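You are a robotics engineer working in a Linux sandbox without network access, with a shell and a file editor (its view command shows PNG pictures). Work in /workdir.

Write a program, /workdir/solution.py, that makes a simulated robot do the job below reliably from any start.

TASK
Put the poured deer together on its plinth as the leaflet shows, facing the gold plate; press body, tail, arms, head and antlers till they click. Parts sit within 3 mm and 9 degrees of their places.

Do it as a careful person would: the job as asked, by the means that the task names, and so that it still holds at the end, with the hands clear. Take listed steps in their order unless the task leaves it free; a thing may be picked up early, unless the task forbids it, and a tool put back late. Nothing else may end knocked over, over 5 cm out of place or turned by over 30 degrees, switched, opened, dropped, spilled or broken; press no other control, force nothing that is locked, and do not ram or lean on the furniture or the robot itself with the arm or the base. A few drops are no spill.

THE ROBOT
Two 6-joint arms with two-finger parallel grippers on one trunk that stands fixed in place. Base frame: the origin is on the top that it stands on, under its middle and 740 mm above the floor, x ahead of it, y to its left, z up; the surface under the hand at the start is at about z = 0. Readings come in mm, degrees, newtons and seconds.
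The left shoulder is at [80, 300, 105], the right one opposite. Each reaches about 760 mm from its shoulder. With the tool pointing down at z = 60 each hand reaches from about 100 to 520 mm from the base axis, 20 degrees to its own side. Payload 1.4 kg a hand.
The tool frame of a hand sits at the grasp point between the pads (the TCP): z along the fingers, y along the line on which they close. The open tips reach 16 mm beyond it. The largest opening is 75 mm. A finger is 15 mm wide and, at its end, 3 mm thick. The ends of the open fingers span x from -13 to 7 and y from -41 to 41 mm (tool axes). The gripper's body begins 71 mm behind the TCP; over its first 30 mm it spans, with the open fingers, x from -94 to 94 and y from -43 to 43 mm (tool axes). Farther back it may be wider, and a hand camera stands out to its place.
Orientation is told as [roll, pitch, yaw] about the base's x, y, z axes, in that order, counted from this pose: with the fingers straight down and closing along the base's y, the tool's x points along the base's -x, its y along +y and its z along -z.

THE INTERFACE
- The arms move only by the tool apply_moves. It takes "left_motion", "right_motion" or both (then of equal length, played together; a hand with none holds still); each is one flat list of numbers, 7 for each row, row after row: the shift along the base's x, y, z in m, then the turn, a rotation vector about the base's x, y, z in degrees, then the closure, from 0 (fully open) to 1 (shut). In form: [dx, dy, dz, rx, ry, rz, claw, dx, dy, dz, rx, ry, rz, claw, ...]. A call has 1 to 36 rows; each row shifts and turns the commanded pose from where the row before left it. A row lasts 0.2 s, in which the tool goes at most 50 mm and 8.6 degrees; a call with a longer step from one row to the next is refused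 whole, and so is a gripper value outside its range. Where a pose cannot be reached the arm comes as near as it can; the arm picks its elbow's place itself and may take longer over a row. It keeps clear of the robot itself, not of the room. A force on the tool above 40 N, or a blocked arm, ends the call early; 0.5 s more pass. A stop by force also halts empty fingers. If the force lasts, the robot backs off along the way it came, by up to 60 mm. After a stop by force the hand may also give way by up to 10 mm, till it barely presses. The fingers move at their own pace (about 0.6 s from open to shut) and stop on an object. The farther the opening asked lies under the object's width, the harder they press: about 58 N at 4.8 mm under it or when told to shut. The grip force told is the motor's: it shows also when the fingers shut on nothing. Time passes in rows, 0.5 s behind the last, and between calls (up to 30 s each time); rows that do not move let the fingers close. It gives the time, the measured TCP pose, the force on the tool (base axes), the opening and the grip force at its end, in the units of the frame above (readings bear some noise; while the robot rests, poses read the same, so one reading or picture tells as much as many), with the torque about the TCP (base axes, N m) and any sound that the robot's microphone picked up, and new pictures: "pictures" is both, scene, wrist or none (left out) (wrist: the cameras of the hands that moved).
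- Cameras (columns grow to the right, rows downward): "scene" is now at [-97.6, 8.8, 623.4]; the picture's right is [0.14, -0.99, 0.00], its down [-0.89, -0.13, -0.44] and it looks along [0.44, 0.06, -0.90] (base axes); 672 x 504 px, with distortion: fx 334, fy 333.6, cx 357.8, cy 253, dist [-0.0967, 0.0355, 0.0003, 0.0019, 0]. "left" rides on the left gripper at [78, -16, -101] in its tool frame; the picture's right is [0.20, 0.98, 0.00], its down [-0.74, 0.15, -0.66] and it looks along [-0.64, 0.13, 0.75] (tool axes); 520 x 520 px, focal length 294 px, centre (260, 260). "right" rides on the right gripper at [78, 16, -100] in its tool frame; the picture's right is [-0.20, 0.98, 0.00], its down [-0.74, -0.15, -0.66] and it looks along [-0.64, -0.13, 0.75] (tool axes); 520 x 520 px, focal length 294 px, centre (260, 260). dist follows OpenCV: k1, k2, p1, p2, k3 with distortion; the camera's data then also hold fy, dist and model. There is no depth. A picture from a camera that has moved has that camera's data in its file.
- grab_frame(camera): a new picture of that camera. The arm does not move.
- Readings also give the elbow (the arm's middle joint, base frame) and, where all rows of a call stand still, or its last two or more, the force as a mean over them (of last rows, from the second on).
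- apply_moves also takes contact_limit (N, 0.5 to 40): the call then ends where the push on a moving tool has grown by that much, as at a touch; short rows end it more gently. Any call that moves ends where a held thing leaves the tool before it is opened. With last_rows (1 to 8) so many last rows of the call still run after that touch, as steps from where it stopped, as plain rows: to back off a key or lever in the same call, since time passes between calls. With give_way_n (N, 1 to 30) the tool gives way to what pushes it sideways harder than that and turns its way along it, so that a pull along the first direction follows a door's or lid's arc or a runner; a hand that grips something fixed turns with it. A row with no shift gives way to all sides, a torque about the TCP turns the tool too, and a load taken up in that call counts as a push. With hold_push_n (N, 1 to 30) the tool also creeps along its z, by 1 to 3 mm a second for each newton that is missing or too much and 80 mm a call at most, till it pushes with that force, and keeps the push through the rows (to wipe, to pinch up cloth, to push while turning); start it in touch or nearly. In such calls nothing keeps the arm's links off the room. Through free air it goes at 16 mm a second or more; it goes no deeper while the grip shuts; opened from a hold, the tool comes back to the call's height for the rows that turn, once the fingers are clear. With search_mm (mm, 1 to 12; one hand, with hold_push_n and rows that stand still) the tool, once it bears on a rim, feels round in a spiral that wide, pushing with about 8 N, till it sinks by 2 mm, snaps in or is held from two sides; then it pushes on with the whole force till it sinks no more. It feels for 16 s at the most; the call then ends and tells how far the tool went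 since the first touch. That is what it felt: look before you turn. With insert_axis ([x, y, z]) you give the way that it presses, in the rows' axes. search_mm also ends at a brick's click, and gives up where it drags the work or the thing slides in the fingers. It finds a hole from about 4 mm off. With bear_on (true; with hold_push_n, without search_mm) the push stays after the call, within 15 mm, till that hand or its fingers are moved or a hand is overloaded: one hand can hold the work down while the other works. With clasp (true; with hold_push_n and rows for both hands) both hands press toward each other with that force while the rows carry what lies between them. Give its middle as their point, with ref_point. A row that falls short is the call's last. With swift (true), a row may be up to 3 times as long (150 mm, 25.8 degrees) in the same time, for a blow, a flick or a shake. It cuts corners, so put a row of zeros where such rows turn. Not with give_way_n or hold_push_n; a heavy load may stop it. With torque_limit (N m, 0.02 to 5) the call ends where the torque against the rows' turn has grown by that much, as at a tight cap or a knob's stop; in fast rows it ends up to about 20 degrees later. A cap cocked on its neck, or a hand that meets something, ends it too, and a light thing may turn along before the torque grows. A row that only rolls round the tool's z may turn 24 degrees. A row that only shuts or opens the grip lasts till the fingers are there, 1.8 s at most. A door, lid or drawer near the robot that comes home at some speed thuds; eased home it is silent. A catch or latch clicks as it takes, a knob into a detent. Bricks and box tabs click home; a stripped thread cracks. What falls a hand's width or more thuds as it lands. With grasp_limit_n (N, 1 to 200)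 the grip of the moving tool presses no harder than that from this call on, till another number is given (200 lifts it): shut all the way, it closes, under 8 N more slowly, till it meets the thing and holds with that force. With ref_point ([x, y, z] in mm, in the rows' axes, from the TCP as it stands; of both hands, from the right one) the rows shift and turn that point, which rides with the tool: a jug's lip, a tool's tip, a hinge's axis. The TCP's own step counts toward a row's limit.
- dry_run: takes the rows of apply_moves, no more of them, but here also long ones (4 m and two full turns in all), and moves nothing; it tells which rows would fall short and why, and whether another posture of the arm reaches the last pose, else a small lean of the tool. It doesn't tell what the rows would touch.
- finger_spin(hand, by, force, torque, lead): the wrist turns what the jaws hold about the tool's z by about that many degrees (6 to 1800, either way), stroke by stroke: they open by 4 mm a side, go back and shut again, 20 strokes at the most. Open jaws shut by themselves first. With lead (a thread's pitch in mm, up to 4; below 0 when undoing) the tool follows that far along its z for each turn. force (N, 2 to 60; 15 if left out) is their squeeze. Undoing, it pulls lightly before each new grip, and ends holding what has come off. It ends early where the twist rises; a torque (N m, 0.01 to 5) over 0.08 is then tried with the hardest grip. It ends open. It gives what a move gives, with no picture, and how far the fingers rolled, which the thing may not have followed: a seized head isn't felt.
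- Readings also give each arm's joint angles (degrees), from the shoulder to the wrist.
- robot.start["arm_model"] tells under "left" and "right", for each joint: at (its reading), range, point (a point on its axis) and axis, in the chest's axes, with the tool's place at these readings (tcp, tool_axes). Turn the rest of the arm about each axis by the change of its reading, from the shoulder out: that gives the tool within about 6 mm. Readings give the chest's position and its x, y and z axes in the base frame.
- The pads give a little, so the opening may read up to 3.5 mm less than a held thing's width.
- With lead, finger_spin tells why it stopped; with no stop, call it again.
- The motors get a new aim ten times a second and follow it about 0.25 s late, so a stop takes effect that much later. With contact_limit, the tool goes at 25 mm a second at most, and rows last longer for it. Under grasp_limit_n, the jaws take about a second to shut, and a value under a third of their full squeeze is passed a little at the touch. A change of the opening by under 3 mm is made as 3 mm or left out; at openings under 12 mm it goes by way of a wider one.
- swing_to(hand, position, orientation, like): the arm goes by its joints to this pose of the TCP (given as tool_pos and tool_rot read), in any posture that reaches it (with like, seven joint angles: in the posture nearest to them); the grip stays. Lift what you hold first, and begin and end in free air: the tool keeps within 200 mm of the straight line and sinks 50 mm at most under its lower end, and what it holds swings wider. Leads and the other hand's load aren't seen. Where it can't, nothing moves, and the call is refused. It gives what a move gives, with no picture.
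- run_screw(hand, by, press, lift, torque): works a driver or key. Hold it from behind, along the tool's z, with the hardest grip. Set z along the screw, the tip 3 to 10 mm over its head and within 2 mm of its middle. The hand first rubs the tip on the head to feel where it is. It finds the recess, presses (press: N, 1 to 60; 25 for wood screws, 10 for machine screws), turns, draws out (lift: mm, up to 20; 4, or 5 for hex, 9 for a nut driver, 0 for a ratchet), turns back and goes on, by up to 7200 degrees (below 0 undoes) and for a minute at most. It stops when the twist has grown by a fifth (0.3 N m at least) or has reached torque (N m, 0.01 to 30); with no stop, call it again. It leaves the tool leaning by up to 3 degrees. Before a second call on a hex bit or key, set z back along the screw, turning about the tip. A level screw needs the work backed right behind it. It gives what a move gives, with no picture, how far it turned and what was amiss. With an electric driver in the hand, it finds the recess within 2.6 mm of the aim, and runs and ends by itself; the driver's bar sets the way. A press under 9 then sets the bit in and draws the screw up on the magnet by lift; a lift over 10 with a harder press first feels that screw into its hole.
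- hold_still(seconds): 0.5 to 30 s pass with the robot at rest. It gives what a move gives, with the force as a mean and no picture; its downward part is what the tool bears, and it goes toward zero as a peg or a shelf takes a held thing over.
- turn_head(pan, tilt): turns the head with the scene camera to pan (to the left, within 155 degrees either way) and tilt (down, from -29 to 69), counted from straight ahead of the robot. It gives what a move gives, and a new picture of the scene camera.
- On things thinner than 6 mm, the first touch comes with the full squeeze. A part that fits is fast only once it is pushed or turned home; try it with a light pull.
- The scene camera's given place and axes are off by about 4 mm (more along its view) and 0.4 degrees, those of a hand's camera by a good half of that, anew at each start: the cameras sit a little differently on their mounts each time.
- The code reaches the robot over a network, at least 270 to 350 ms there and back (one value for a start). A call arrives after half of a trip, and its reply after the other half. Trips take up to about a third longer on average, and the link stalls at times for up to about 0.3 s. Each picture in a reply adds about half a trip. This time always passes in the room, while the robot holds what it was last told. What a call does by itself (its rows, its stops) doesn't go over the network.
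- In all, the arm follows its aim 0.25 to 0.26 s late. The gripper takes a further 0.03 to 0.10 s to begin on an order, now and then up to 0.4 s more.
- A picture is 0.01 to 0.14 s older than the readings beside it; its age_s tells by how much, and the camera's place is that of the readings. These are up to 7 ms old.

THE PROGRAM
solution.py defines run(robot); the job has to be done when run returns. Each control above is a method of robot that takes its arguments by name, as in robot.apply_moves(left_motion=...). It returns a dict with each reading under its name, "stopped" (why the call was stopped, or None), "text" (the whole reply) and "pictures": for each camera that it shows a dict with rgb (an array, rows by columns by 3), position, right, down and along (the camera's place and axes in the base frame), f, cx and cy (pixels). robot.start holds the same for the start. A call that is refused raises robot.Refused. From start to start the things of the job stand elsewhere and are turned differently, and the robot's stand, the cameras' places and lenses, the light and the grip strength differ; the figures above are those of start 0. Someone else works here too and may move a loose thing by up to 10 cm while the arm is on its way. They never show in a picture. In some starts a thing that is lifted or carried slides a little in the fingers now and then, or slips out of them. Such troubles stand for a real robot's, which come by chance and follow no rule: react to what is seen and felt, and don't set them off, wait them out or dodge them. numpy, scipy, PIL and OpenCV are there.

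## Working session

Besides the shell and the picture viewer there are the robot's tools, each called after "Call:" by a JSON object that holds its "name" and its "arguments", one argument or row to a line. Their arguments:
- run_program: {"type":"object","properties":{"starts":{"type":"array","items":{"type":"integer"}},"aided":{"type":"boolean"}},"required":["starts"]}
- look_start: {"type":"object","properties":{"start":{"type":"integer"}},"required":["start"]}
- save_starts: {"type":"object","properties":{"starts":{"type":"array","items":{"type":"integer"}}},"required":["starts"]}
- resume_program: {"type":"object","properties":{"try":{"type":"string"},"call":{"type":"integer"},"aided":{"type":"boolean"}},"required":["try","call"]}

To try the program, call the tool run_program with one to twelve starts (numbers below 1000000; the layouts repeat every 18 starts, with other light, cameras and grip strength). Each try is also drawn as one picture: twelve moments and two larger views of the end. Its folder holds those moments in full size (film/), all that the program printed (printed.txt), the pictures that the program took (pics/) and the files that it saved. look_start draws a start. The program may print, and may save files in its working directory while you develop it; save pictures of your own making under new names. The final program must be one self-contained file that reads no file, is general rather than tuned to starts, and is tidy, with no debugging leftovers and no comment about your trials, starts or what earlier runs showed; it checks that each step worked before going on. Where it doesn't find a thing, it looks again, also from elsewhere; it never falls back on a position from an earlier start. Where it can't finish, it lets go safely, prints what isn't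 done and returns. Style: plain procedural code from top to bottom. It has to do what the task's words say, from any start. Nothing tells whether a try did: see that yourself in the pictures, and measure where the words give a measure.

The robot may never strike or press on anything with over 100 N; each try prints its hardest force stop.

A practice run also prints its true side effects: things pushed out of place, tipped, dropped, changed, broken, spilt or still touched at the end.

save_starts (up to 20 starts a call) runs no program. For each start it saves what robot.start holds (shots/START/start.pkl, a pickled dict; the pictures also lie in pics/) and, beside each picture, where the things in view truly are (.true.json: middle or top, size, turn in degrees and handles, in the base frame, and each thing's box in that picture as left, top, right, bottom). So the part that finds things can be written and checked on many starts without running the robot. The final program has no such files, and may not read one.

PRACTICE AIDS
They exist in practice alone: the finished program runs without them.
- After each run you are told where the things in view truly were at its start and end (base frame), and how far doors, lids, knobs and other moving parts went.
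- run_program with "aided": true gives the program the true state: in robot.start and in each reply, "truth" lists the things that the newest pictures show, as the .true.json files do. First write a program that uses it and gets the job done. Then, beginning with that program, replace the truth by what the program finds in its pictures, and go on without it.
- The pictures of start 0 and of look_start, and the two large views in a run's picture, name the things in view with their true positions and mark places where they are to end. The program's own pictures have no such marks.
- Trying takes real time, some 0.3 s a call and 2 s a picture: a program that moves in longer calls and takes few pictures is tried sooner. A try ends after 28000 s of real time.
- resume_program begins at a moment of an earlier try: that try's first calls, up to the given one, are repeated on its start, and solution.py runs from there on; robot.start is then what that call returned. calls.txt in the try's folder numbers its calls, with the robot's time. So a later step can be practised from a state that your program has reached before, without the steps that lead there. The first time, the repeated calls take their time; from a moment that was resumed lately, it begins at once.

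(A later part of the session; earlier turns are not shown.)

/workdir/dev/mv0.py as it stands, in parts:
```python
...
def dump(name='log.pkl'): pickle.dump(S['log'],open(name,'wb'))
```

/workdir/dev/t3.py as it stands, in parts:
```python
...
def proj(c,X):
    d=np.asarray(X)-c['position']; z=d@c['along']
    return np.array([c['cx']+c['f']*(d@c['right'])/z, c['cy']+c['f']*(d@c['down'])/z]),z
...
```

View /workdir/view/a.png

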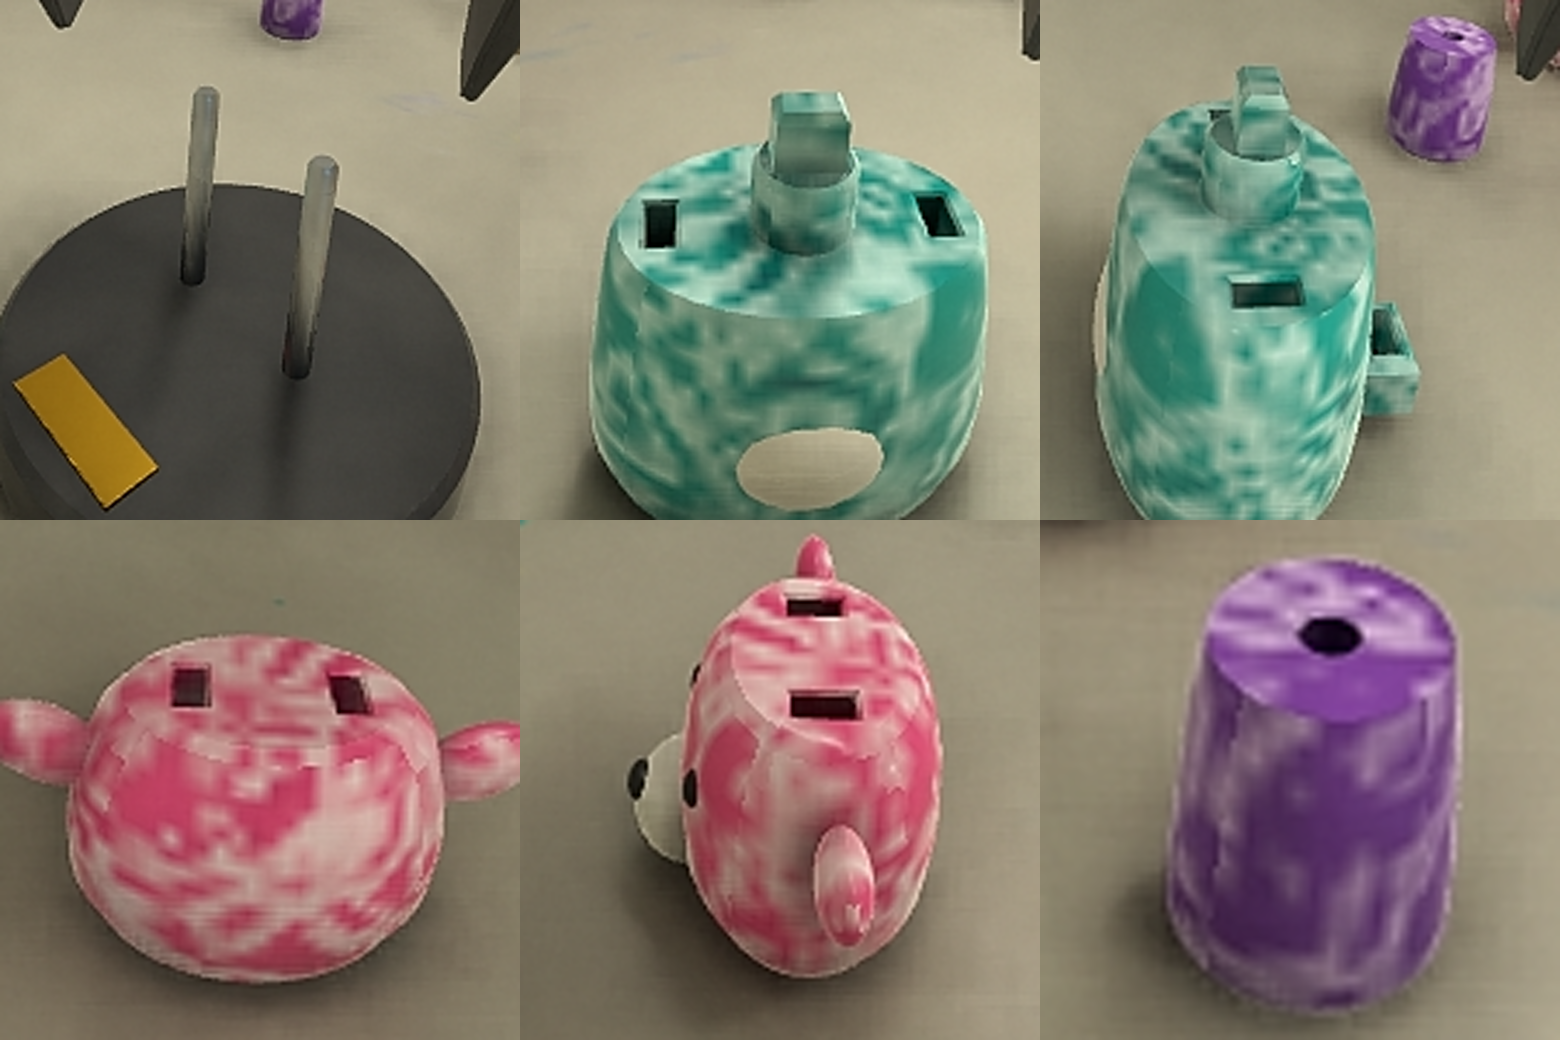

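```bash
cd /workdir; mkdir -p src; cat > dev/col.py <<'E'
exec(open('dev/lib0.py').read())
import json
def wb(rgb):
    f=rgb.astype(np.float32)+4
    s=f[::4,::4].reshape(-1,3); 
    ok=(s.max(1)<1.6*s.min(1))&(s.mean(1)>90)&(s.max(1)<250)
    g=np.median(s[ok]/s[ok].mean(1,keepdims=True),0); return f/g, g, np.median(s[ok].mean(1))
from collections import defaultdict
D=defaultdict(list)
for s in range(18):
    d=pickle.load(open(f'shots/{s}/start.pkl','rb'))
    for c in ['scene','left','right']:
        f,g,lv=wb(d['pictures'][c]['rgb'])
        if s<18: print(s,c,g,round(lv),end=' | ' if c!='right' else '\n')
        hsv=cv2.cvtColor(f,cv2.COLOR_RGB2HSV)
        for t in json.load(open(f'shots/{s}/pics/000_{c}.true.json'))['things']:
            if 'box' not in t or 'leaflet' in t['name']: continue
            l,u,r,b=t['box']; p=hsv[u:b+1,l:r+1].reshape(-1,3); p=p[(p[:,1]>0.2)&(p[:,2]>50)]
            if len(p)<30: continue
            n=t['name']+(str(t['tilt']>95) if 'arm' in t['name'] else '')+(str(abs(t['yaw'])<90) if 'antler' in t['name'] else '')
            h=p[:,0]; 
            if 'collar' in n or 'head' in n: h=(h+180)%360-180
            D[n,c=='scene'].append([*np.percentile(h,[10,50,90]),*np.percentile(p[:,1],[10,50,90])*100,np.median(p[:,2])/lv*100])
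for k in sorted(D): print(k,len(D[k]),np.median(D[k],0).round(),np.std(D[k],0).round())
E
python3 dev/col.py
```

```text
0 scene [1.05 1.03 0.93] 133 | 0 left [1.05 1.02 0.93] 136 | 0 right [1.04 1.02 0.94] 148
1 scene [1.04 1.03 0.93] 110 | 1 left [1.09 1.03 0.89] 158 | 1 right [1.06 1.03 0.92] 163
2 scene [1.   1.03 0.97] 171 | 2 left [1.02 1.03 0.95] 171 | 2 right [1.   1.04 0.96] 186
3 scene [1.06 1.03 0.91] 160 | 3 left [1.08 1.02 0.9 ] 149 | 3 right [1.08 1.03 0.89] 188
4 scene [1.05 1.03 0.92] 142 | 4 left [1.05 1.03 0.92] 168 | 4 right [1.06 1.02 0.92] 187
5 scene [1.07 1.   0.93] 141 | 5 left [1.04 1.02 0.95] 162 | 5 right [1.   1.01 0.99] 171
6 scene [1.07 1.02 0.91] 132 | 6 left [1.06 1.02 0.92] 158 | 6 right [1.05 1.03 0.92] 123
7 scene [0.97 1.02 1.01] 146 | 7 left [1.05 1.01 0.94] 178 | 7 right [0.99 1.01 1.  ] 160
8 scene [1.06 1.03 0.91] 138 | 8 left [1.05 1.04 0.91] 153 | 8 right [1.08 1.02 0.9 ] 145
9 scene [1.06 1.04 0.9 ] 136 | 9 left [1.1  1.03 0.86] 155 | 9 right [1.13 1.02 0.85] 164
10 scene [1.06 1.03 0.91] 133 | 10 left [1.05 1.03 0.92] 134 | 10 right [1.06 1.03 0.91] 137
11 scene [1.08 1.02 0.9 ] 137 | 11 left [1.1  1.02 0.88] 162 | 11 right [1.08 1.02 0.9 ] 167
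12 scene [1.06 1.04 0.9 ] 162 | 12 left [1.09 1.04 0.87] 141 | 12 right [1.08 1.03 0.89] 184
13 scene [1.05 1.02 0.93] 143 | 13 left [1.03 1.02 0.94] 154 | 13 right [1.02 1.03 0.95] 144
14 scene [1.06 1.03 0.91] 135 | 14 left [1.08 1.03 0.89] 142 | 14 right [1.1  1.02 0.88] 151
15 scene [1.08 1.03 0.89] 160 | 15 left [1.07 1.03 0.9 ] 158 | 15 right [1.07 1.03 0.9 ] 186
16 scene [1.07 1.04 0.89] 129 | 16 left [1.03 1.05 0.92] 119 | 16 right [1.11 1.03 0.86] 141
17 scene [1.06 1.02 0.91] 127 | 17 left [1.07 1.02 0.91] 135 | 17 right [1.09 1.02 0.9 ] 140
('antlerFalse', False) 4 [33. 36. 42. 28. 53. 87. 83.] [1. 1. 0. 2. 6. 2. 6.]
('antlerFalse', True) 18 [33. 36. 40. 32. 55. 83. 80.] [1. 1. 2. 3. 4. 4. 3.]
('antlerTrue', False) 12 [ 32. 228. 235.  32.  64.  82. 102.] [73.  1.  2.  3.  7.  2. 13.]
('antlerTrue', True) 18 [229. 231. 236.  25.  56.  74.  93.] [74.  1.  2.  1.  6.  3. 11.]
('bell collar', False) 5 [-4. -2. 22. 37. 71. 76. 95.] [ 3.  2. 15.  6. 12.  2. 22.]
('bell collar', True) 18 [ -3.  -1.   8.  30.  62.  76. 105.] [ 1.  1.  6.  3.  3.  4. 10.]
('deer armFalse', False) 3 [107. 121. 139.  26.  34.  57.  94.] [ 5.  5.  2.  0.  2.  4. 12.]
('deer armFalse', True) 17 [108. 122. 134.  23.  33.  50. 100.] [17.  4.  2.  1.  1.  3.  8.]
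('deer armTrue', False) 6 [ 28.  38.  46.  36.  76.  86. 106.] [ 2.  2.  3.  5. 10.  3. 17.]
('deer armTrue', True) 18 [ 28.  36.  42.  29.  67.  85. 113.] [ 1.  1.  1.  2.  5.  4. 13.]
('deer body', False) 8 [179. 185. 190.  25.  35.  58.  98.] [ 2.  3.  5.  1.  2.  5. 18.]
('deer body', True) 18 [177. 184. 188.  25.  35.  50.  96.] [ 2.  2.  2.  1.  1.  3. 13.]
('deer head', False) 11 [-34. -26. -21.  23.  35.  55. 119.] [ 5.  2.  1.  0.  2.  3. 16.]
('deer head', True) 17 [-31. -25. -20.  23.  34.  48. 116.] [ 5.  2.  2.  1.  1.  3. 20.]
('deer leg', False) 8 [264. 267. 270.  28.  39.  59. 108.] [ 7.  3.  2.  3.  6. 12. 36.]
('deer leg', True) 34 [266. 269. 273.  26.  39.  54. 101.] [ 3.  2.  2.  1.  3.  4. 14.]
('deer tail', False) 9 [ 33.  35.  37.  24.  30.  35. 103.] [1. 1. 0. 2. 2. 4. 8.]
('deer tail', True) 10 [32. 34. 37. 22. 30. 38. 93.] [ 1.  1. 54.  1.  1.  2.  6.]
('figure parts rack', False) 15 [ 32.  34.  37.  29.  35.  49. 103.] [ 1.  1. 66.  2.  3. 10.  6.]
('figure parts rack', True) 18 [32. 34. 37. 30. 39. 51. 96.] [1. 0. 8. 0. 1. 2. 5.]
('figure plinth', False) 6 [ 41.  44.  45.  41.  76.  78. 127.] [54. 54. 56.  8. 17. 11. 22.]
('figure plinth', True) 18 [38. 41. 43. 29. 53. 72. 96.] [ 3.  5.  5.  3.  5.  8. 23.]
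```

```bash
cd /workdir; cat > src/10_geometry.py <<'E'
import cv2
import numpy as np
from scipy.spatial import ConvexHull
from scipy.spatial.transform import Rotation

# ---------------------------------------------------------------- geometry
# Lengths are in mm and angles in degrees. A pose is a 4 x 4 matrix.

UP = np.array([0.0, 0.0, 1.0])


def unit(v):
    return np.asarray(v, float) / np.linalg.norm(v)


def turn(vector):
    """The rotation matrix of a rotation vector."""
    return cv2.Rodrigues(np.radians(np.asarray(vector, float)))[0]


def turn_vector(R):
    return Rotation.from_matrix(R[:3, :3]).as_rotvec(degrees=True)


def frame(at=(0, 0, 0), R=np.eye(3)):
    T = np.eye(4)
    T[:3, :3], T[:3, 3] = R, at
    return T


def standing(x, y, z=0.0, yaw=0.0):
    return frame((x, y, z), turn((0, 0, yaw)))


def inverse(T):
    return frame(-T[:3, :3].T @ T[:3, 3], T[:3, :3].T)


def apply(T, points):
    return np.asarray(points, float) @ T[:3, :3].T + T[:3, 3]


def nudged(T, step):
    """T shifted by step[:3] and turned about its own origin by step[3:], in the outer axes."""
    return frame(T[:3, 3] + step[:3], turn(step[3:6]) @ T[:3, :3])


def raised(T, height):
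    return frame((0, 0, height)) @ T


def difference(A, B):
    """The step that nudges B onto A."""
    return np.r_[A[:3, 3] - B[:3, 3], turn_vector(A[:3, :3] @ B[:3, :3].T)]


def heading(v):
    return np.degrees(np.arctan2(v[1], v[0]))


def wrapped(angle):
    return (angle + 180) % 360 - 180


def angle_between(a, b):
    return np.degrees(np.arccos(np.clip(unit(a) @ unit(b), -1, 1)))


# ---------------------------------------------------------------- convex solids


def ring(z, a, b=None, at=(0, 0), n=48):
    t = np.arange(n) * 2 * np.pi / n
    return np.c_[at[0] + a * np.cos(t), at[1] + (b or a) * np.sin(t), np.full(n, z)]


def loft(*rings, at=(0, 0), n=48):
    """A solid through level ellipses, each given as (z, half width[, half depth])."""
    return np.vstack([ring(*r, at=at, n=n) for r in rings])


def egg(centre, radii, lean=(0, 0, 0), lowest=-88):
    t = np.radians(np.linspace(lowest, 88, 17))
    ball = loft(*zip(np.sin(t), np.cos(t)), n=24)
    return (ball * radii) @ turn(lean).T + centre


def oblong(z, a, b, at=(0, 0)):
    return np.array([(at[0] + i * a, at[1] + j * b, z) for i, j in ((1, 1), (-1, 1), (-1, -1), (1, -1))])


def block(*levels, at=(0, 0)):
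    """A solid through level rectangles, each given as (z, half width, half depth)."""
    return np.vstack([oblong(*level, at=at) for level in levels])


def make_shape(solids, marks=()):
    """solids: (colour, corners) of convex pieces; marks: (colour, outline) of spots that face upward."""
    pieces, first = [], 0
    for is_solid, group in ((True, solids), (False, marks)):
        for colour, corners in group:
            planes = np.unique(ConvexHull(corners).equations.round(4), axis=0) if is_solid else None
            pieces.append({"colour": colour, "index": np.arange(first, first + len(corners)), "planes": planes})
            first += len(corners)
    return {"pieces": pieces, "corners": np.vstack([c for _, c in (*solids, *marks)])}
E
cat > src/30_vision.py <<'E'
# ---------------------------------------------------------------- pictures

# Hue, its tolerance, and the saturations at which a pixel begins to count and counts fully.
TINTS = {
    "red": (-2, 14, 0.30, 0.55),
    "orange": (35, 17, 0.30, 0.60),
    "gold": (41, 14, 0.42, 0.65),
    "wood": (34, 11, 0.14, 0.28),
    "green": (118, 36, 0.07, 0.20),
    "teal": (184, 26, 0.06, 0.17),
    "blue": (230, 16, 0.25, 0.50),
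    "purple": (269, 24, 0.08, 0.22),
    "pink": (-28, 24, 0.05, 0.15),
}


def make_view(picture):
    """A camera's picture, balanced so that the table comes out neutral and about 1 bright."""
    rgb = picture["rgb"].astype(np.float32) + 4
    some = rgb[::4, ::4].reshape(-1, 3)
    plain = some[(some.max(1) < 1.45 * some.min(1)) & (some.mean(1) > 90) & (some.max(1) < 250)]
    if len(plain) < 50:
        plain = some
    level = plain.mean(1, keepdims=True)
    rgb /= (np.median(plain / level, axis=0) * np.median(level)).astype(np.float32)
    axes = np.array([picture["right"], picture["down"], picture["along"]], float).T
    return {
        "rgb": rgb,
        "pose": frame(picture["position"], Rotation.from_matrix(axes).as_matrix()),
        "focal": np.array([picture["f"], picture.get("fy", picture["f"])]),
        "centre": np.array([picture["cx"], picture["cy"]]) - 0.5,
        "dist": picture.get("dist"),
    }


def project(view, points):
    """Pixels of points that are given in the camera's frame."""
    p = points[..., :2] / np.maximum(points[..., 2:], 1.0)
    if view["dist"] is not None:
        k1, k2, p1, p2, k3 = view["dist"]
        x, y = np.moveaxis(np.clip(p, -1.6, 1.6), -1, 0)
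        r2 = x * x + y * y
        k = 1 + r2 * (k1 + r2 * (k2 + r2 * k3))
        p = np.stack([x * k + 2 * p1 * x * y + p2 * (r2 + 2 * x * x), y * k + p1 * (r2 + 2 * y * y) + 2 * p2 * x * y], -1)
    return p * view["focal"] + view["centre"]


def pixel_ray(view, pixel):
    (fx, fy), (cx, cy) = view["focal"], view["centre"]
    K = np.array([[fx, 0, cx], [0, fy, cy], [0, 0, 1]])
    x, y = cv2.undistortPoints(np.array([[pixel]], float), K, view["dist"])[0, 0]
    return view["pose"][:3, :3] @ unit((x, y, 1))


def pixel_at_height(view, pixel, z):
    eye, ray = view["pose"][:3, 3], pixel_ray(view, pixel)
    return eye + ray * (z - eye[2]) / min(ray[2], -1e-3)


def likeness(rgb, colour):
    """How much each pixel has the colour, from 0 to 1."""
    r, g, b = np.moveaxis(rgb, -1, 0)
    top = np.maximum(np.maximum(r, g), b)
    x, y = r - (g + b) / 2, (g - b) * 0.866
    saturation = np.hypot(x, y) / (top + 0.05)
    if colour in ("black", "hole"):
        return np.clip((0.85 - top) / 0.3, 0, 1) * (1 if colour == "hole" else np.clip(3 - 10 * saturation, 0, 1))
    if colour == "white":
        return np.clip((top - 0.6) / 0.8, 0, 1) * np.clip(2.2 - 10 * saturation, 0, 1)
    hue, tolerance, faint, full = TINTS[colour]
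    off = np.abs(wrapped(np.degrees(np.arctan2(y, x)) - hue))
    return np.clip((saturation - faint) / (full - faint), 0, 1) * np.clip(3 - 2 * off / tolerance, 0, 1)


def sample(image, pixels):
    pixels = pixels.astype(np.float32)
    return cv2.remap(image, pixels[..., 0], pixels[..., 1], cv2.INTER_CUBIC, borderMode=cv2.BORDER_REPLICATE)


# ---------------------------------------------------------------- outlines of known shapes


def ray_span(planes, eye, points):
    """Where the rays from eye (0) through points (1) enter and leave a convex solid."""
    height = planes[:, :3] @ eye + planes[:, 3]
    slope = (points - eye) @ planes[:, :3].T
    t = -height / np.where(np.abs(slope) < 1e-9, 1e-9, slope)
    return np.where(slope < 0, t, 0).max(1), np.where(slope >= 0, t, 1e9).min(1)


def outlines(view, things, spacing=2.5):
    """The visible outline points of things, each given as (shape, pose in the camera's frame)."""
    size = np.array(view["rgb"].shape[1::-1])
    rows, covers = [], []
    for number, (shape, T) in enumerate(things):
        in_camera = apply(T, shape["corners"])
        pixels = project(view, in_camera)
        for piece in shape["pieces"]:
            index = piece["index"]
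            low, high = pixels[index].min(0), pixels[index].max(0)
            if in_camera[index, 2].min() < 10 or (high < 0).any() or (low > size).any():
                continue
            if piece["planes"] is not None:
                covers.append((number, piece, inverse(T), low - 4, high + 4))
            elif T[:3, 2] @ unit(in_camera[index[0]]) > -0.2:
                continue
            if piece["colour"] is None:
                continue
            a = index[cv2.convexHull(pixels[index].astype(np.float32), returnPoints=False)[:, 0]]
            b = np.roll(a, -1)
            side = pixels[b] - pixels[a]
            length = np.linalg.norm(side, axis=1) + 1e-9
            end = np.cumsum(length)
            along = np.arange(spacing / 2, end[-1], max(spacing, end[-1] / 160))
            k = np.searchsorted(end, along)
            share = 1 - (end[k] - along) / length[k]
            point = in_camera[a[k]] + (in_camera[b[k]] - in_camera[a[k]]) * share[:, None]
            normal = side[k, ::-1] * (1, -1) / length[k, None]
            rows.append((np.full(len(k), number), np.full(len(k), id(piece)), np.full(len(k), piece["colour"], "U8"),
                         a[k], b[k], share, point, normal))
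    if not rows:
        return None
    names = ("thing", "piece", "colour", "a", "b", "share", "point", "normal")
    line = {name: np.concatenate(column) for name, column in zip(names, zip(*rows))}
    pixel = line["pixel"] = project(view, line["point"])
    keep = ((pixel > 3) & (pixel < size - 4)).all(1)
    outward = np.c_[line["normal"], np.zeros(len(pixel))] * line["point"][:, 2:] / view["focal"][0]
    for number, piece, back, low, high in covers:
        near = np.flatnonzero(keep & ((pixel > low) & (pixel < high)).all(1) & (line["piece"] != id(piece)))
        if not len(near):
            continue
        for offset in (-1.5, 2.0):
            enter, leave = ray_span(piece["planes"], back[:3, 3], apply(back, line["point"][near] + offset * outward[near]))
            in_front = enter < np.where(line["colour"][near] == "hole", 0.96, 0.99)
            keep[near[(enter < leave) & (in_front | (offset > 0) & (line["colour"][near] == piece["colour"]))]] = False
    return {name: column[keep] for name, column in line.items()} if keep.any() else None


def edge_scores(view, line, reach):
    """How well each spot along each outline point's normal does as that edge."""
    steps = np.arange(-reach - 3, reach + 3.01, 0.5)
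    rgb = sample(view["rgb"], line["pixel"][:, None] + line["normal"][:, None] * steps[None, :, None])
    change = rgb[:, 7:-5] - rgb[:, 5:-7]
    grey = change.mean(2)
    strength = np.sqrt(grey ** 2 + 1.5 * ((change - grey[..., None]) ** 2).sum(2))
    fitness = np.full(strength.shape, 0.6)
    for colour in set(line["colour"]) - {"steel"}:
        rows = line["colour"] == colour
        like = likeness(rgb[rows], colour)
        inside, outside = (like[:, 1:-11] + like[:, 3:-9]) / 2, (like[:, 9:-3] + like[:, 11:-1]) / 2
        fitness[rows] = np.clip(inside - outside, 0, 1)
        if colour == "hole":
            strength[rows] = np.maximum(grey[rows], 0)
            fitness[rows] = inside * (1 - outside / 2)
    return steps[6:-6], strength, fitness


def find_edges(view, line, reach):
    """For each outline point: how far along its normal the edge lies, and how sure that is."""
    steps, strength, fitness = edge_scores(view, line, reach)
    peak = np.zeros(strength.shape, bool)
    peak[:, 1:-1] = (strength[:, 1:-1] >= strength[:, :-2]) & (strength[:, 1:-1] > strength[:, 2:])
    score = peak * np.sqrt(np.minimum(strength, 0.5)) * fitness * np.minimum(strength / 0.08, 1)
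    best = np.clip((score * np.exp(-0.7 * (steps / reach) ** 2)).argmax(1), 1, len(steps) - 2)
    rows = np.arange(len(best))
    before, at, after = (strength[rows, best + i] for i in (-1, 0, 1))
    fine = np.clip((after - before) / (2 * np.maximum(2 * at - before - after, 1e-6)), -0.5, 0.5)
    return steps[best] + 0.5 * fine, np.clip(score[rows, best] / 0.25, 0, 1)
E
cat > dev/shapes.py <<'E'
# parametric shapes for measuring
P0=dict(
 plinth=dict(R=53,h=14,c=1.5,px=17,pr=3,top=64,gy=-38,ga=17,gb=7,pc=1.0,pz=2.0),
 leg=dict(r0=14.5,z1=3,r1=15.5,z2=20,r2=14.8,r3=13,hr=3.6,h=36),
 body=dict(a0=31,b0=21,z1=8,a1=35,b1=24,z2=18,a2=36,b2=25,z3=34,a3=35,b3=24,h=50,a4=32,b4=22,nr=8,nh=62,ka=6,kb=3.5,top=73,kc=1.2,kz=3,sx=24,sa=3,sb=5.5,ty=30,ta=9,tb=6,tz0=15,tz1=28,tsy=30,tsa=5.5,tsb=3,by=-23,bz=22,ba=13,bb=3,bc=11),
 head=dict(a0=20,b0=14,z1=6,a1=27,b1=19,z2=15,a2=31,b2=21.5,z3=25,a3=32,b3=22,z4=37,a4=29,b4=20,h=46,a5=23,b5=15,sx=14,sa=3,sb=5.5,ex=38,ez=34,ea=9,eb=4,ec=6,et=20,my=-21,mz=16,ma=11,mb=9,mc=8,ny=-28,nz=19,na=4,nb=2.5,nc=3,yx=12,yy=-19.5,yz=29,ya=2.5,yb=1.5,yc=3),
 collar=dict(R=15.5,h=12,r=8.8,by=-20,bz=5.5,br=5.3),
 tail=dict(a=9,b=8,c=11,z=11,y=0),
 antler=dict(r=7,h=8,r2=4.5,h2=10, x1=3,z1=25,a1=4,c1=18,t1=10, x2=11,z2=24,a2=4,c2=11,t2=55, x3=-2,z3=34,a3=3.8,c3=9.5,t3=-35),
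 arm=dict(dx=6,da=13,db=10,dc=10,dz=0,lx=20,lz=-14,la=8,lb=8.5,lc=21,lt=-10),
 rack=dict(a=105,b=35,h=6,pa=9,pb=7.5,ph=44,sp=42,y0=0,y1=0,y2=0,y3=0,y4=0,sa=5.5,sb=3),
)
PEG=block((0,2.5,5),(-6.5,2.5,5),(-9,1.5,4))
def shape_parts(n,p):
    g=type('o',(),p)
    if n=='plinth':
        return [('black',loft((0,g.R),(g.h-g.c,g.R),(g.h,g.R-g.c),n=96))]+[('steel',loft((g.h,g.pr),(g.top-g.pz,g.pr),(g.top,g.pr-g.pc),at=(s*g.px,0),n=16)) for s in (-1,1)],[('gold',oblong(g.h+0.5,g.ga,g.gb,(0,g.gy)))]
    if n=='leg': return [('purple',loft((0,g.r0),(g.z1,g.r1),(g.z2,g.r2),(g.h,g.r3)))],[('hole',ring(g.h,g.hr,n=16))]
    if n=='body':
        return [('teal',loft((0,g.a0,g.b0),(g.z1,g.a1,g.b1),(g.z2,g.a2,g.b2),(g.z3,g.a3,g.b3),(g.h,g.a4,g.b4))),('teal',loft((g.h,g.nr),(g.nh,g.nr),n=24)),
          ('teal',block((g.nh,g.ka,g.kb),(g.top-g.kz,g.ka,g.kb),(g.top,g.ka-g.kc,g.kb-g.kc))),('teal',block((g.tz0,g.ta,g.tb),(g.tz1,g.ta,g.tb),at=(0,g.ty))),(None,egg((0,g.by,g.bz),(g.ba,g.bb,g.bc)))],\
          [('hole',oblong(g.h,g.sa,g.sb,(s*g.sx,0))) for s in (-1,1)]+[('hole',oblong(g.tz1,g.tsa,g.tsb,(0,g.tsy)))]
    if n=='head':
        return [('pink',loft((0,g.a0,g.b0),(g.z1,g.a1,g.b1),(g.z2,g.a2,g.b2),(g.z3,g.a3,g.b3),(g.z4,g.a4,g.b4),(g.h,g.a5,g.b5)))]+[('pink',egg((s*g.ex,0,g.ez),(g.ea,g.eb,g.ec),(0,-s*g.et,0))) for s in (-1,1)]+\
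          [('white',egg((0,g.my,g.mz),(g.ma,g.mb,g.mc))),('hole',egg((0,g.ny,g.nz),(g.na,g.nb,g.nc)))]+[('hole',egg((s*g.yx,g.yy,g.yz),(g.ya,g.yb,g.yc))) for s in (-1,1)],[('hole',oblong(g.h,g.sa,g.sb,(s*g.sx,0))) for s in (-1,1)]
    if n=='collar': return [('red',loft((0,g.R),(g.h,g.R))),('gold',egg((0,g.by,g.bz),(g.br,)*3))],[]
    if n=='tail': return [('white',egg((0,g.y,g.z),(g.a,g.b,g.c))),(None,PEG@turn((0,0,90)).T)],[]
    if n in('blue','gold'):
        return [(n,loft((0,g.r),(g.h,g.r),(g.h2,g.r2),n=24))]+[(n,egg((p[f'x{i}'],0,p[f'z{i}']),(p[f'a{i}'],p[f'a{i}'],p[f'c{i}']),(0,p[f't{i}'],0))) for i in (1,2,3)]+[(n,PEG)],[]
    if n in('green','orange'):
        return [(n,egg((g.dx,0,g.dz),(g.da,g.db,g.dc),lowest=0)),(n,egg((g.lx,0,g.lz),(g.la,g.lb,g.lc),(0,g.lt,0))),(n,PEG)],[]
    if n=='rack':
        return [('wood',block((0,g.a,g.b),(g.h,g.a,g.b)))]+[('wood',block((g.h,g.pa,g.pb),(g.ph,g.pa,g.pb),at=((i-2)*g.sp,p[f'y{i}']))) for i in range(5)],[('hole',oblong(g.ph,g.sa,g.sb,((i-2)*g.sp,p[f'y{i}']))) for i in (0,3)]
KEY={'blue':'antler','gold':'antler','green':'arm','orange':'arm'}
def draw(view,rgb,things,sc=1):
    im=cv2.resize(rgb[:,:,::-1],None,fx=sc,fy=sc,interpolation=cv2.INTER_CUBIC)
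    l=outlines(view,things,2)
    if l is not None:
        for p in l['pixel']: cv2.circle(im,tuple(np.round((p+0.5)*sc-0.5).astype(int).tolist()),1 if sc>2 else 0,(0,255,255),-1)
    return im
E
cat > dev/base.py <<'E'
import pickle,sys,json,time,glob,os
for f in ['10_geometry','30_vision']: exec(open(f'/workdir/src/{f}.py').read())
exec(open('/workdir/dev/shapes.py').read())
np.set_printoptions(precision=2, suppress=True, linewidth=180)
def tiles(ims,cols,out='/workdir/view/a.png'):
    ims=list(ims)
    while len(ims)%cols: ims.append(ims[0]*0)
    cv2.imwrite(out,np.vstack([np.hstack(ims[i:i+cols]) for i in range(0,len(ims),cols)]))
def crop_overlay(view,rgb,things,centre_cam,half_mm,size=390,label=''):
    uv=project(view,np.array(centre_cam)); half=int(min(250,half_mm*view['focal'][0]/centre_cam[2]))
    x,y=np.clip(np.round(uv).astype(int),-100,700); sc=size/(2*half)
    im=cv2.copyMakeBorder(rgb[:,:,::-1],400,400,400,400,0)[y-half+400:y+half+400,x-half+400:x+half+400]
    im=cv2.resize(im,(size,size),interpolation=cv2.INTER_CUBIC)
    l=outlines(view,things,2)
    if l is not None:
        for p in l['pixel']: cv2.circle(im,tuple(np.round((p-[x-half,y-half]+0.5)*sc-0.5).astype(int).tolist()),1,(0,255,255),-1)
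    if view['dist'] is None: im=im[::-1,::-1].copy()
    cv2.putText(im,label,(5,15),0,0.5,(255,255,0),1)
    return im
E
cat > dev/fit1.py <<'E'
exec(open('/workdir/dev/base.py').read())
L=pickle.load(open('runs/004_start12/log.pkl','rb'))
def cen(x,y,yaw,off=(0,0),z=0): 
    T=standing(x,y,z,yaw); return T@frame((-off[0],-off[1],0))
def lying(x,y,yaw,side):
    return standing(x,y,9.5,yaw)@frame(R=turn((side*90,0,0)))@frame((-11.5,0,12))
rack=cen(381,-221,-101)
objs=[['plinth',cen(156,-13,-129)],['leg',cen(362,-12,0)],['leg',cen(318,244,0)],['collar',cen(172,-237,86,(0,-5))],['body',cen(221,177,-109,(0,5))],['head',cen(414,275,144,(0,-4))],
 ['tail',cen(385,-221,-101,z=44)],['gold',cen(382,-178,169,(7.5,0),44)],['blue',cen(357,-301,-11,(-7.5,0),44)@frame(R=turn((0,0,180)))],['rack',rack],['orange',lying(408,73,78,1)],['green',lying(260,-161,-92+180,-1)]]
P={k:dict(v) for k,v in P0.items()}
if __name__=='__main__':
    sh={n:make_shape(*shape_parts(n,P[KEY.get(n,n)])) for n,_ in objs}
    ims=[]
    for i in (8,31,33,42,44,59,72,76,64,65,77,82):
        tag,r=L[i]; v=make_view(r['pictures'][tag[0]]); B=inverse(v['pose'])
        ims.append(crop_overlay(v,r['pictures'][tag[0]]['rgb'],[(sh[n],B@T) for n,T in objs],apply(B,tag[2]),60 if i<50 else 45,label=str(i)))
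    tiles(ims,4)
E
python3 dev/fit1.py
```

```text
(no output)
```

View /workdir/view/a.png

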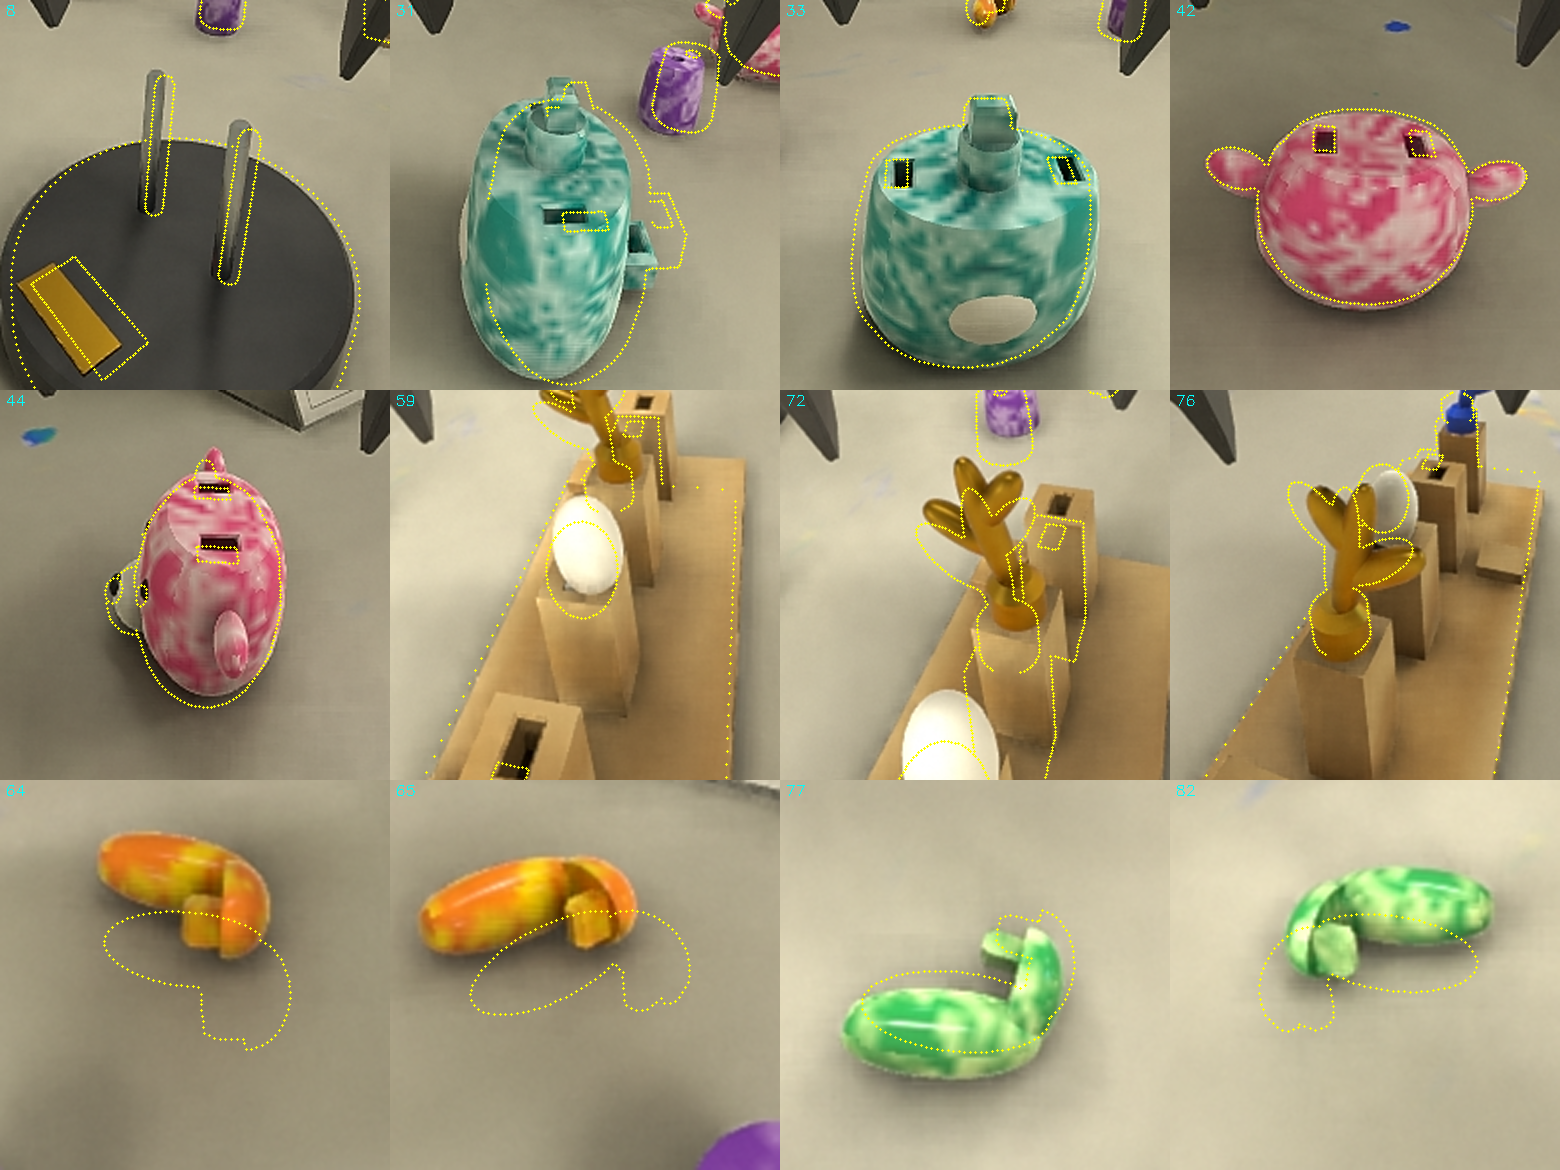

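```bash
cd /workdir; cat >> src/30_vision.py <<'E'


def best_shift(view, line, radius):
    """The shift in pixels that lays the outline best on its colours, and how well it fits there (0 to 1)."""
    margin = radius + 6
    low = np.floor(line["pixel"].min(0)).astype(int) - 4
    size = np.ceil(line["pixel"].max(0)).astype(int) + 5 - low
    padded = cv2.copyMakeBorder(view["rgb"], *[margin] * 4, cv2.BORDER_CONSTANT, value=(1, 1, 1))
    (x, y), (width, height) = low + margin - radius, size + 2 * radius
    window = padded[y:y + height, x:x + width]
    score = np.zeros((2 * radius + 1,) * 2, np.float32)
    for colour in set(line["colour"]) - {"steel"}:
        rows = line["colour"] == colour
        stencil = np.zeros(size[::-1], np.float32)
        for offset in (-2.5, -1.2, 1.2, 2.5):
            x, y = np.round(line["pixel"][rows] + offset * line["normal"][rows] - low).astype(int).T
            np.add.at(stencil, (y, x), -0.5 * np.sign(offset))
        score += cv2.matchTemplate(likeness(window, colour).astype(np.float32), stencil, cv2.TM_CCORR)
    _, best, _, at = cv2.minMaxLoc(score)
    return np.array(at) - radius, best / max((line["colour"] != "steel").sum(), 1)
E
cat > dev/ba.py <<'E'
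import scipy.sparse as sp, scipy.sparse.linalg as spl
def corners(n,p):
    a,b=shape_parts(n,p); return np.vstack([c for _,c in a+b])
def ba(views,objs,P,reach,free_shape,iters=3,cam_sig=(4,4,4,3,3,3),fixed=(),shape_sig=1.5,maxd=330,extra=None):
    """views: dict with pose, pose0, mask; objs: [name,T,T0,sig6]"""
    for it in range(iters):
        names={o[0] for o in objs}
        sh={n:make_shape(*shape_parts(n,P[KEY.get(n,n)])) for n in names}
        keys=[(k,q) for k in sorted({KEY.get(n,n) for n in names}) if k in free_shape for q in P[k] if (k,q) not in fixed]
        nv,no=len(views),len(objs); N=6*nv+6*no+len(keys)
        dV={}
        for n in names:
            k=KEY.get(n,n)
            if k in free_shape:
                qs=[q for kk,q in keys if kk==k]
                dV[n]=(np.array([6*nv+6*no+keys.index((k,q)) for q in qs]),np.array([(corners(n,{**P[k],q:P[k][q]+0.01})-sh[n]['corners'])/0.01 for q in qs]))
        H=np.zeros((N,N)); g=np.zeros(N); stats={}
        for vi,v in enumerate(views):
            B=inverse(v['pose']); use=v.get('use',range(no)); use=list(use)
            l=outlines(v,[(sh[objs[j][0]],B@objs[j][1]) for j in use],2.0)
            if l is None: continue
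            d,w=find_edges(v,l,reach)
            px=np.round(l['pixel']).astype(int)
            if v.get('mask') is not None: w=w*(v['mask'][px[:,1],px[:,0]]==0)
            w=w*(l['point'][:,2]<maxd)
            c=max(0.6,reach/4); w0=w; w=w/(1+(d/c)**2)/0.5**2/4
            X=l['point']; f=v['focal'][0]; n=l['normal']
            G=np.c_[n*f/X[:,2:],-(n*X[:,:2]).sum(1)*f/X[:,2]**2]@v['pose'][:3,:3].T
            W=apply(v['pose'],X)
            for jj in set(l['thing']):
                m=l['thing']==jj; j=use[jj]; nme,T=objs[j][:2]
                J=[-G[m],-np.radians(np.cross(W[m]-v['pose'][:3,3],G[m])),G[m],np.radians(np.cross(W[m]-T[:3,3],G[m]))]
                idx=np.r_[6*vi:6*vi+6,6*nv+6*j:6*nv+6*j+6]
                if nme in dV:
                    ii,D=dV[nme]; s=l['share'][m][None,:,None]
                    dp=D[:,l['a'][m]]*(1-s)+D[:,l['b'][m]]*s
                    J.append(np.einsum('knd,nd->nk',dp,G[m]@T[:3,:3])); idx=np.r_[idx,ii]
                J=np.hstack(J); H[np.ix_(idx,idx)]+=J.T@(J*w[m,None]); g[idx]+=J.T@(w[m]*d[m])
                stats.setdefault(nme,[]).append(d[m][w0[m]>0.5])
            v['res']=np.median(np.abs(d[w0>0.5])) if (w0>0.5).any() else 9; v['n']=int((w0>0.5).sum())
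        pr=np.concatenate([np.array(v.get('sig',cam_sig)) for v in views]+[o[3] for o in objs]+[np.array([shape_sig*(4 if q[0]=='t' and q[1:].isdigit() or q in('et','lt') else 1) for k,q in keys])])
        e=np.concatenate([difference(v['pose0'],v['pose']) for v in views]+[difference(o[2],o[1]) for o in objs]+[np.array([(P0[k][q]-P[k][q])*0.5 for k,q in keys])])
        H+=np.diag(1/pr**2); g+=e/pr**2
        x=np.linalg.solve(H,g)
        for i,v in enumerate(views): v['pose']=nudged(v['pose'],x[6*i:6*i+6])
        for j,o in enumerate(objs): o[1]=nudged(o[1],x[6*nv+6*j:6*nv+6*j+6])
        for (k,q),dx in zip(keys,x[6*nv+6*no:]): P[k][q]+=dx
    print(reach,{k:(len(np.concatenate(s)),round(float(np.median(np.abs(np.concatenate(s)))),2)) for k,s in stats.items() if len(np.concatenate(s))})
    sd=np.sqrt(np.diag(np.linalg.inv(H)))[6*nv+6*no:]
    return dict(zip(keys,sd))
def coarse(v,things,radius=45):
    l=outlines(v,things)
    if l is None: return 0
    s,q=best_shift(v,l,radius); c=l['pixel'].mean(0)
    a,b=pixel_ray(v,c+s),pixel_ray(v,c)
    v['pose']=nudged(v['pose'],np.r_[0,0,0,np.degrees(np.cross(a,b))]); return q
E
cat > dev/fit2.py <<'E'
__name__='x'; exec(open('/workdir/dev/fit1.py').read()); exec(open('/workdir/dev/ba.py').read())
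masks={}
for h in ('left','right'):
    st=np.array([r['pictures'][h]['rgb'].max(2) for t,r in L[1:] if t[0]==h]); m=(np.percentile(st,75,axis=0)<125).astype(np.uint8)
    masks[h]=cv2.dilate(m,np.ones((9,9),np.uint8))
views=[]
for i,(tag,r) in enumerate(L):
    if i==0 or i>86: continue
    v=make_view(r['pictures'][tag[0]]); v.update(pose0=v['pose'].copy(),mask=masks[tag[0]],i=i,h=tag[0],q=r[tag[0]+'_joint angles'],tag=tag); views.append(v)
sig=lambda n:np.array([.4,.4,.02,.02,.02,.5]) if n not in('green','orange','tail','gold','blue') else np.array([2,2,2,8,8,8]) if n in ('green','orange') else np.array([1,1,.2,2 if n=='tail' else .3,2 if n=='tail' else .3,.5])
objs=[[n,T,T.copy(),sig(n)] for n,T in objs]
sh={n:make_shape(*shape_parts(n,P[KEY.get(n,n)])) for n,*_ in objs}
for v in views:
    B=inverse(v['pose']); j=np.argmin([np.linalg.norm(o[1][:2,3]-v['tag'][2][:2])+(50 if o[0]=='rack' else 0) for o in objs])
    js=[j] if j not in (6,7,8) else [6,7,8,9]
    q=coarse(v,[(sh[objs[j][0]],B@objs[j][1]) for j in js]); print(v['i'],round(q,2),end='; ')
print()
fixed={('plinth','R'),('plinth','top'),('leg','h'),('body','top'),('head','h'),('collar','h'),('rack','a'),('rack','ph'),('arm','dz')}
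for reach,fs in ((12,()),(8,()),(6,P),(4,P),(3,P),(2,P)):
    sd=ba(views,objs,P,reach,fs,fixed=fixed,iters=4)
for k in P: print(k,{q:round(float(x),2) for q,x in P[k].items()})
for o in objs: print(o[0],difference(o[1],o[2]))
pickle.dump((P,objs,[{k:x for k,x in v.items() if k not in('rgb','mask')} for v in views]),open('dev/fit2.pkl','wb'))
sh={n:make_shape(*shape_parts(n,P[KEY.get(n,n)])) for n,*_ in objs}
ims=[]
for v in views:
    if v['i'] in (8,31,33,42,44,59,72,76,64,65,77,82):
        B=inverse(v['pose']); ims.append(crop_overlay(v,L[v['i']][1]['pictures'][v['h']]['rgb'],[(sh[o[0]],B@o[1]) for o in objs],apply(B,v['tag'][2]),55 if v['i']<50 else 33,label=str(v['i'])))
tiles(ims,4)
E
time python3 dev/fit2.py
```

```text
1 0.45; 2 0.63; 3 0.26; 4 0.23; 5 0.31; 6 0.46; 7 0.4; 8 0.41; 9 0.41; 10 0.4; 11 0.79; 12 0.84; 13 0.91; 14 0.93; 15 0.86; 16 0.86; 17 0.92; 18 0.85; 19 0.82; 20 0.83; 21 0.93; 22 0.95; 23 0.93; 24 0.84; 25 0.74; 26 0.56; 27 0.58; 28 0.69; 29 0.59; 30 0.53; 31 0.55; 32 0.64; 33 0.78; 34 0.61; 35 0.47; 36 0.48; 37 0.47; 38 0.41; 39 0.4; 40 0.43; 41 0.63; 42 0.61; 43 0.65; 44 0.64; 45 0.51; 46 0.8; 47 0.84; 48 0.82; 49 0.59; 50 0.48; 51 0.51; 52 0.51; 53 0.51; 54 0.9; 55 0.25; 56 0.25; 57 0.29; 58 0.35; 59 0.44; 60 0.23; 61 0.26; 62 0.25; 63 0.28; 64 0.53; 65 0.63; 66 0.58; 67 0.28; 68 0.25; 69 0.31; 70 0.28; 71 0.27; 72 0.24; 73 0.16; 74 0.32; 75 0.21; 76 0.3; 77 0.51; 78 0.64; 79 0.73; 80 0.64; 81 0.69; 82 0.77; 83 0.76; 84 0.77; 85 0.54; 86 0.49; 
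12 {'plinth': (4924, 0.51), 'collar': (1546, 0.41), 'rack': (6267, 0.41), 'green': (2999, 0.82), 'leg': (4938, 0.37), 'tail': (1180, 0.49), 'gold': (3126, 0.51), 'blue': (1561, 0.43), 'body': (4125, 0.66), 'orange': (1230, 0.51), 'head': (5150, 0.84)}
8 {'plinth': (4826, 0.43), 'collar': (1539, 0.4), 'rack': (6258, 0.4), 'green': (2992, 0.8), 'leg': (4919, 0.36), 'tail': (1178, 0.44), 'gold': (3153, 0.47), 'blue': (1564, 0.42), 'body': (3898, 0.59), 'orange': (1230, 0.5), 'head': (5116, 0.79)}
6 {'plinth': (4821, 0.18), 'collar': (1525, 0.2), 'rack': (6294, 0.19), 'green': (3065, 0.34), 'leg': (4812, 0.24), 'tail': (1180, 0.16), 'gold': (3091, 0.31), 'blue': (1543, 0.22), 'body': (4061, 0.36), 'orange': (1235, 0.39), 'head': (5072, 0.34)}
4 {'plinth': (4805, 0.17), 'collar': (1526, 0.19), 'rack': (6294, 0.18), 'green': (3057, 0.32), 'leg': (4812, 0.22), 'tail': (1181, 0.14), 'gold': (3092, 0.3), 'blue': (1539, 0.23), 'body': (4095, 0.33), 'orange': (1239, 0.37), 'head': (4957, 0.28)}
3 {'plinth': (4789, 0.15), 'collar': (1526, 0.19), 'rack': (6283, 0.17), 'green': (3051, 0.31), 'leg': (4809, 0.2), 'tail': (1179, 0.14), 'gold': (3067, 0.28), 'blue': (1526, 0.21), 'body': (4235, 0.3), 'orange': (1239, 0.34), 'head': (4805, 0.21)}
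2 {'plinth': (4754, 0.14), 'collar': (1521, 0.18), 'rack': (6262, 0.17), 'green': (3037, 0.29), 'leg': (4800, 0.19), 'tail': (1157, 0.13), 'gold': (3026, 0.26), 'blue': (1512, 0.21), 'body': (4208, 0.26), 'orange': (1224, 0.31), 'head': (4702, 0.18)}
plinth {'R': 53.0, 'h': 13.58, 'c': 2.13, 'px': 17.09, 'pr': 3.0, 'top': 64.0, 'gy': -40.56, 'ga': 15.96, 'gb': 5.43, 'pc': 1.61, 'pz': 1.81}
leg {'r0': 13.87, 'z1': 2.1, 'r1': 15.47, 'z2': 21.25, 'r2': 14.78, 'r3': 13.05, 'hr': 3.28, 'h': 36.0}
body {'a0': 30.78, 'b0': 21.58, 'z1': 7.06, 'a1': 35.25, 'b1': 24.69, 'z2': 16.17, 'a2': 36.04, 'b2': 25.3, 'z3': 33.37, 'a3': 34.74, 'b3': 24.26, 'h': 49.01, 'a4': 31.98, 'b4': 22.28, 'nr': 9.13, 'nh': 60.54, 'ka': 6.07, 'kb': 3.84, 'top': 73.0, 'kc': 1.7, 'kz': 1.97, 'sx': 24.0, 'sa': 2.63, 'sb': 5.2, 'ty': 29.99, 'ta': 8.86, 'tb': 5.99, 'tz0': 4.69, 'tz1': 15.84, 'tsy': 30.11, 'tsa': 5.08, 'tsb': 2.7, 'by': -23.0, 'bz': 22.0, 'ba': 13.0, 'bb': 3.0, 'bc': 11.0}
head {'a0': 18.16, 'b0': 11.19, 'z1': 4.77, 'a1': 26.2, 'b1': 18.37, 'z2': 13.12, 'a2': 31.28, 'b2': 21.86, 'z3': 27.35, 'a3': 31.95, 'b3': 22.33, 'z4': 40.59, 'a4': 28.2, 'b4': 19.68, 'h': 46.0, 'a5': 23.12, 'b5': 15.98, 'sx': 13.0, 'sa': 2.65, 'sb': 5.13, 'ex': 36.82, 'ez': 34.47, 'ea': 10.86, 'eb': 6.1, 'ec': 5.55, 'et': 26.62, 'my': -20.75, 'mz': 15.74, 'ma': 12.0, 'mb': 9.31, 'mc': 8.73, 'ny': -29.48, 'nz': 18.87, 'na': 3.81, 'nb': 1.68, 'nc': 2.86, 'yx': 13.18, 'yy': -19.99, 'yz': 29.74, 'ya': 2.27, 'yb': 1.3, 'yc': 3.09}
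collar {'R': 15.86, 'h': 12.0, 'r': 8.8, 'by': -19.56, 'bz': 6.23, 'br': 5.22}
tail {'a': 9.14, 'b': 8.14, 'c': 13.08, 'z': 9.5, 'y': -0.33}
antler {'r': 7.06, 'h': 8.02, 'r2': 4.35, 'h2': 11.08, 'x1': 5.16, 'z1': 25.33, 'a1': 4.11, 'c1': 19.36, 't1': 14.13, 'x2': 12.7, 'z2': 23.33, 'a2': 4.06, 'c2': 10.67, 't2': 61.35, 'x3': 1.14, 'z3': 33.9, 'a3': 4.13, 'c3': 8.33, 't3': -34.47}
arm {'dx': 6.3, 'da': 13.14, 'db': 9.85, 'dc': 11.02, 'dz': 0.0, 'lx': 20.62, 'lz': -12.51, 'la': 8.77, 'lb': 9.36, 'lc': 22.32, 'lt': -14.82}
rack {'a': 105.0, 'b': 34.88, 'h': 5.98, 'pa': 9.03, 'pb': 9.11, 'ph': 44.0, 'sp': 42.1, 'y0': -0.23, 'y1': -0.13, 'y2': -0.22, 'y3': -0.28, 'y4': -0.07, 'sa': 5.29, 'sb': 2.79}
plinth [-0.56  0.21  0.02 -0.02 -0.01 -0.44]
leg [-0.01 -0.21 -0.01 -0.   -0.   -0.03]
leg [ 0.38  0.39  0.   -0.   -0.    0.08]
collar [-0.28  0.08 -0.01  0.   -0.    0.2 ]
body [ 0.24  0.9   0.01  0.   -0.    0.13]
head [ 0.43  0.51 -0.01 -0.   -0.01  0.12]
tail [-0.15 -0.54 -0.01 -0.8  -5.32 -0.05]
gold [ 0.28 -0.05  0.14  0.08 -0.01 -0.19]
blue [ 0.12 -0.72  0.15  0.01  0.12 -0.08]
rack [ 0.2   0.13 -0.   -0.   -0.   -0.48]
orange [-0.94  0.23  1.96 -9.02  8.69 -0.11]
green [ 0.06 -0.43  0.92 -5.68 -2.75 -0.93]
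real	0m42.466s
user	0m42.605s
sys	0m0.736s
```

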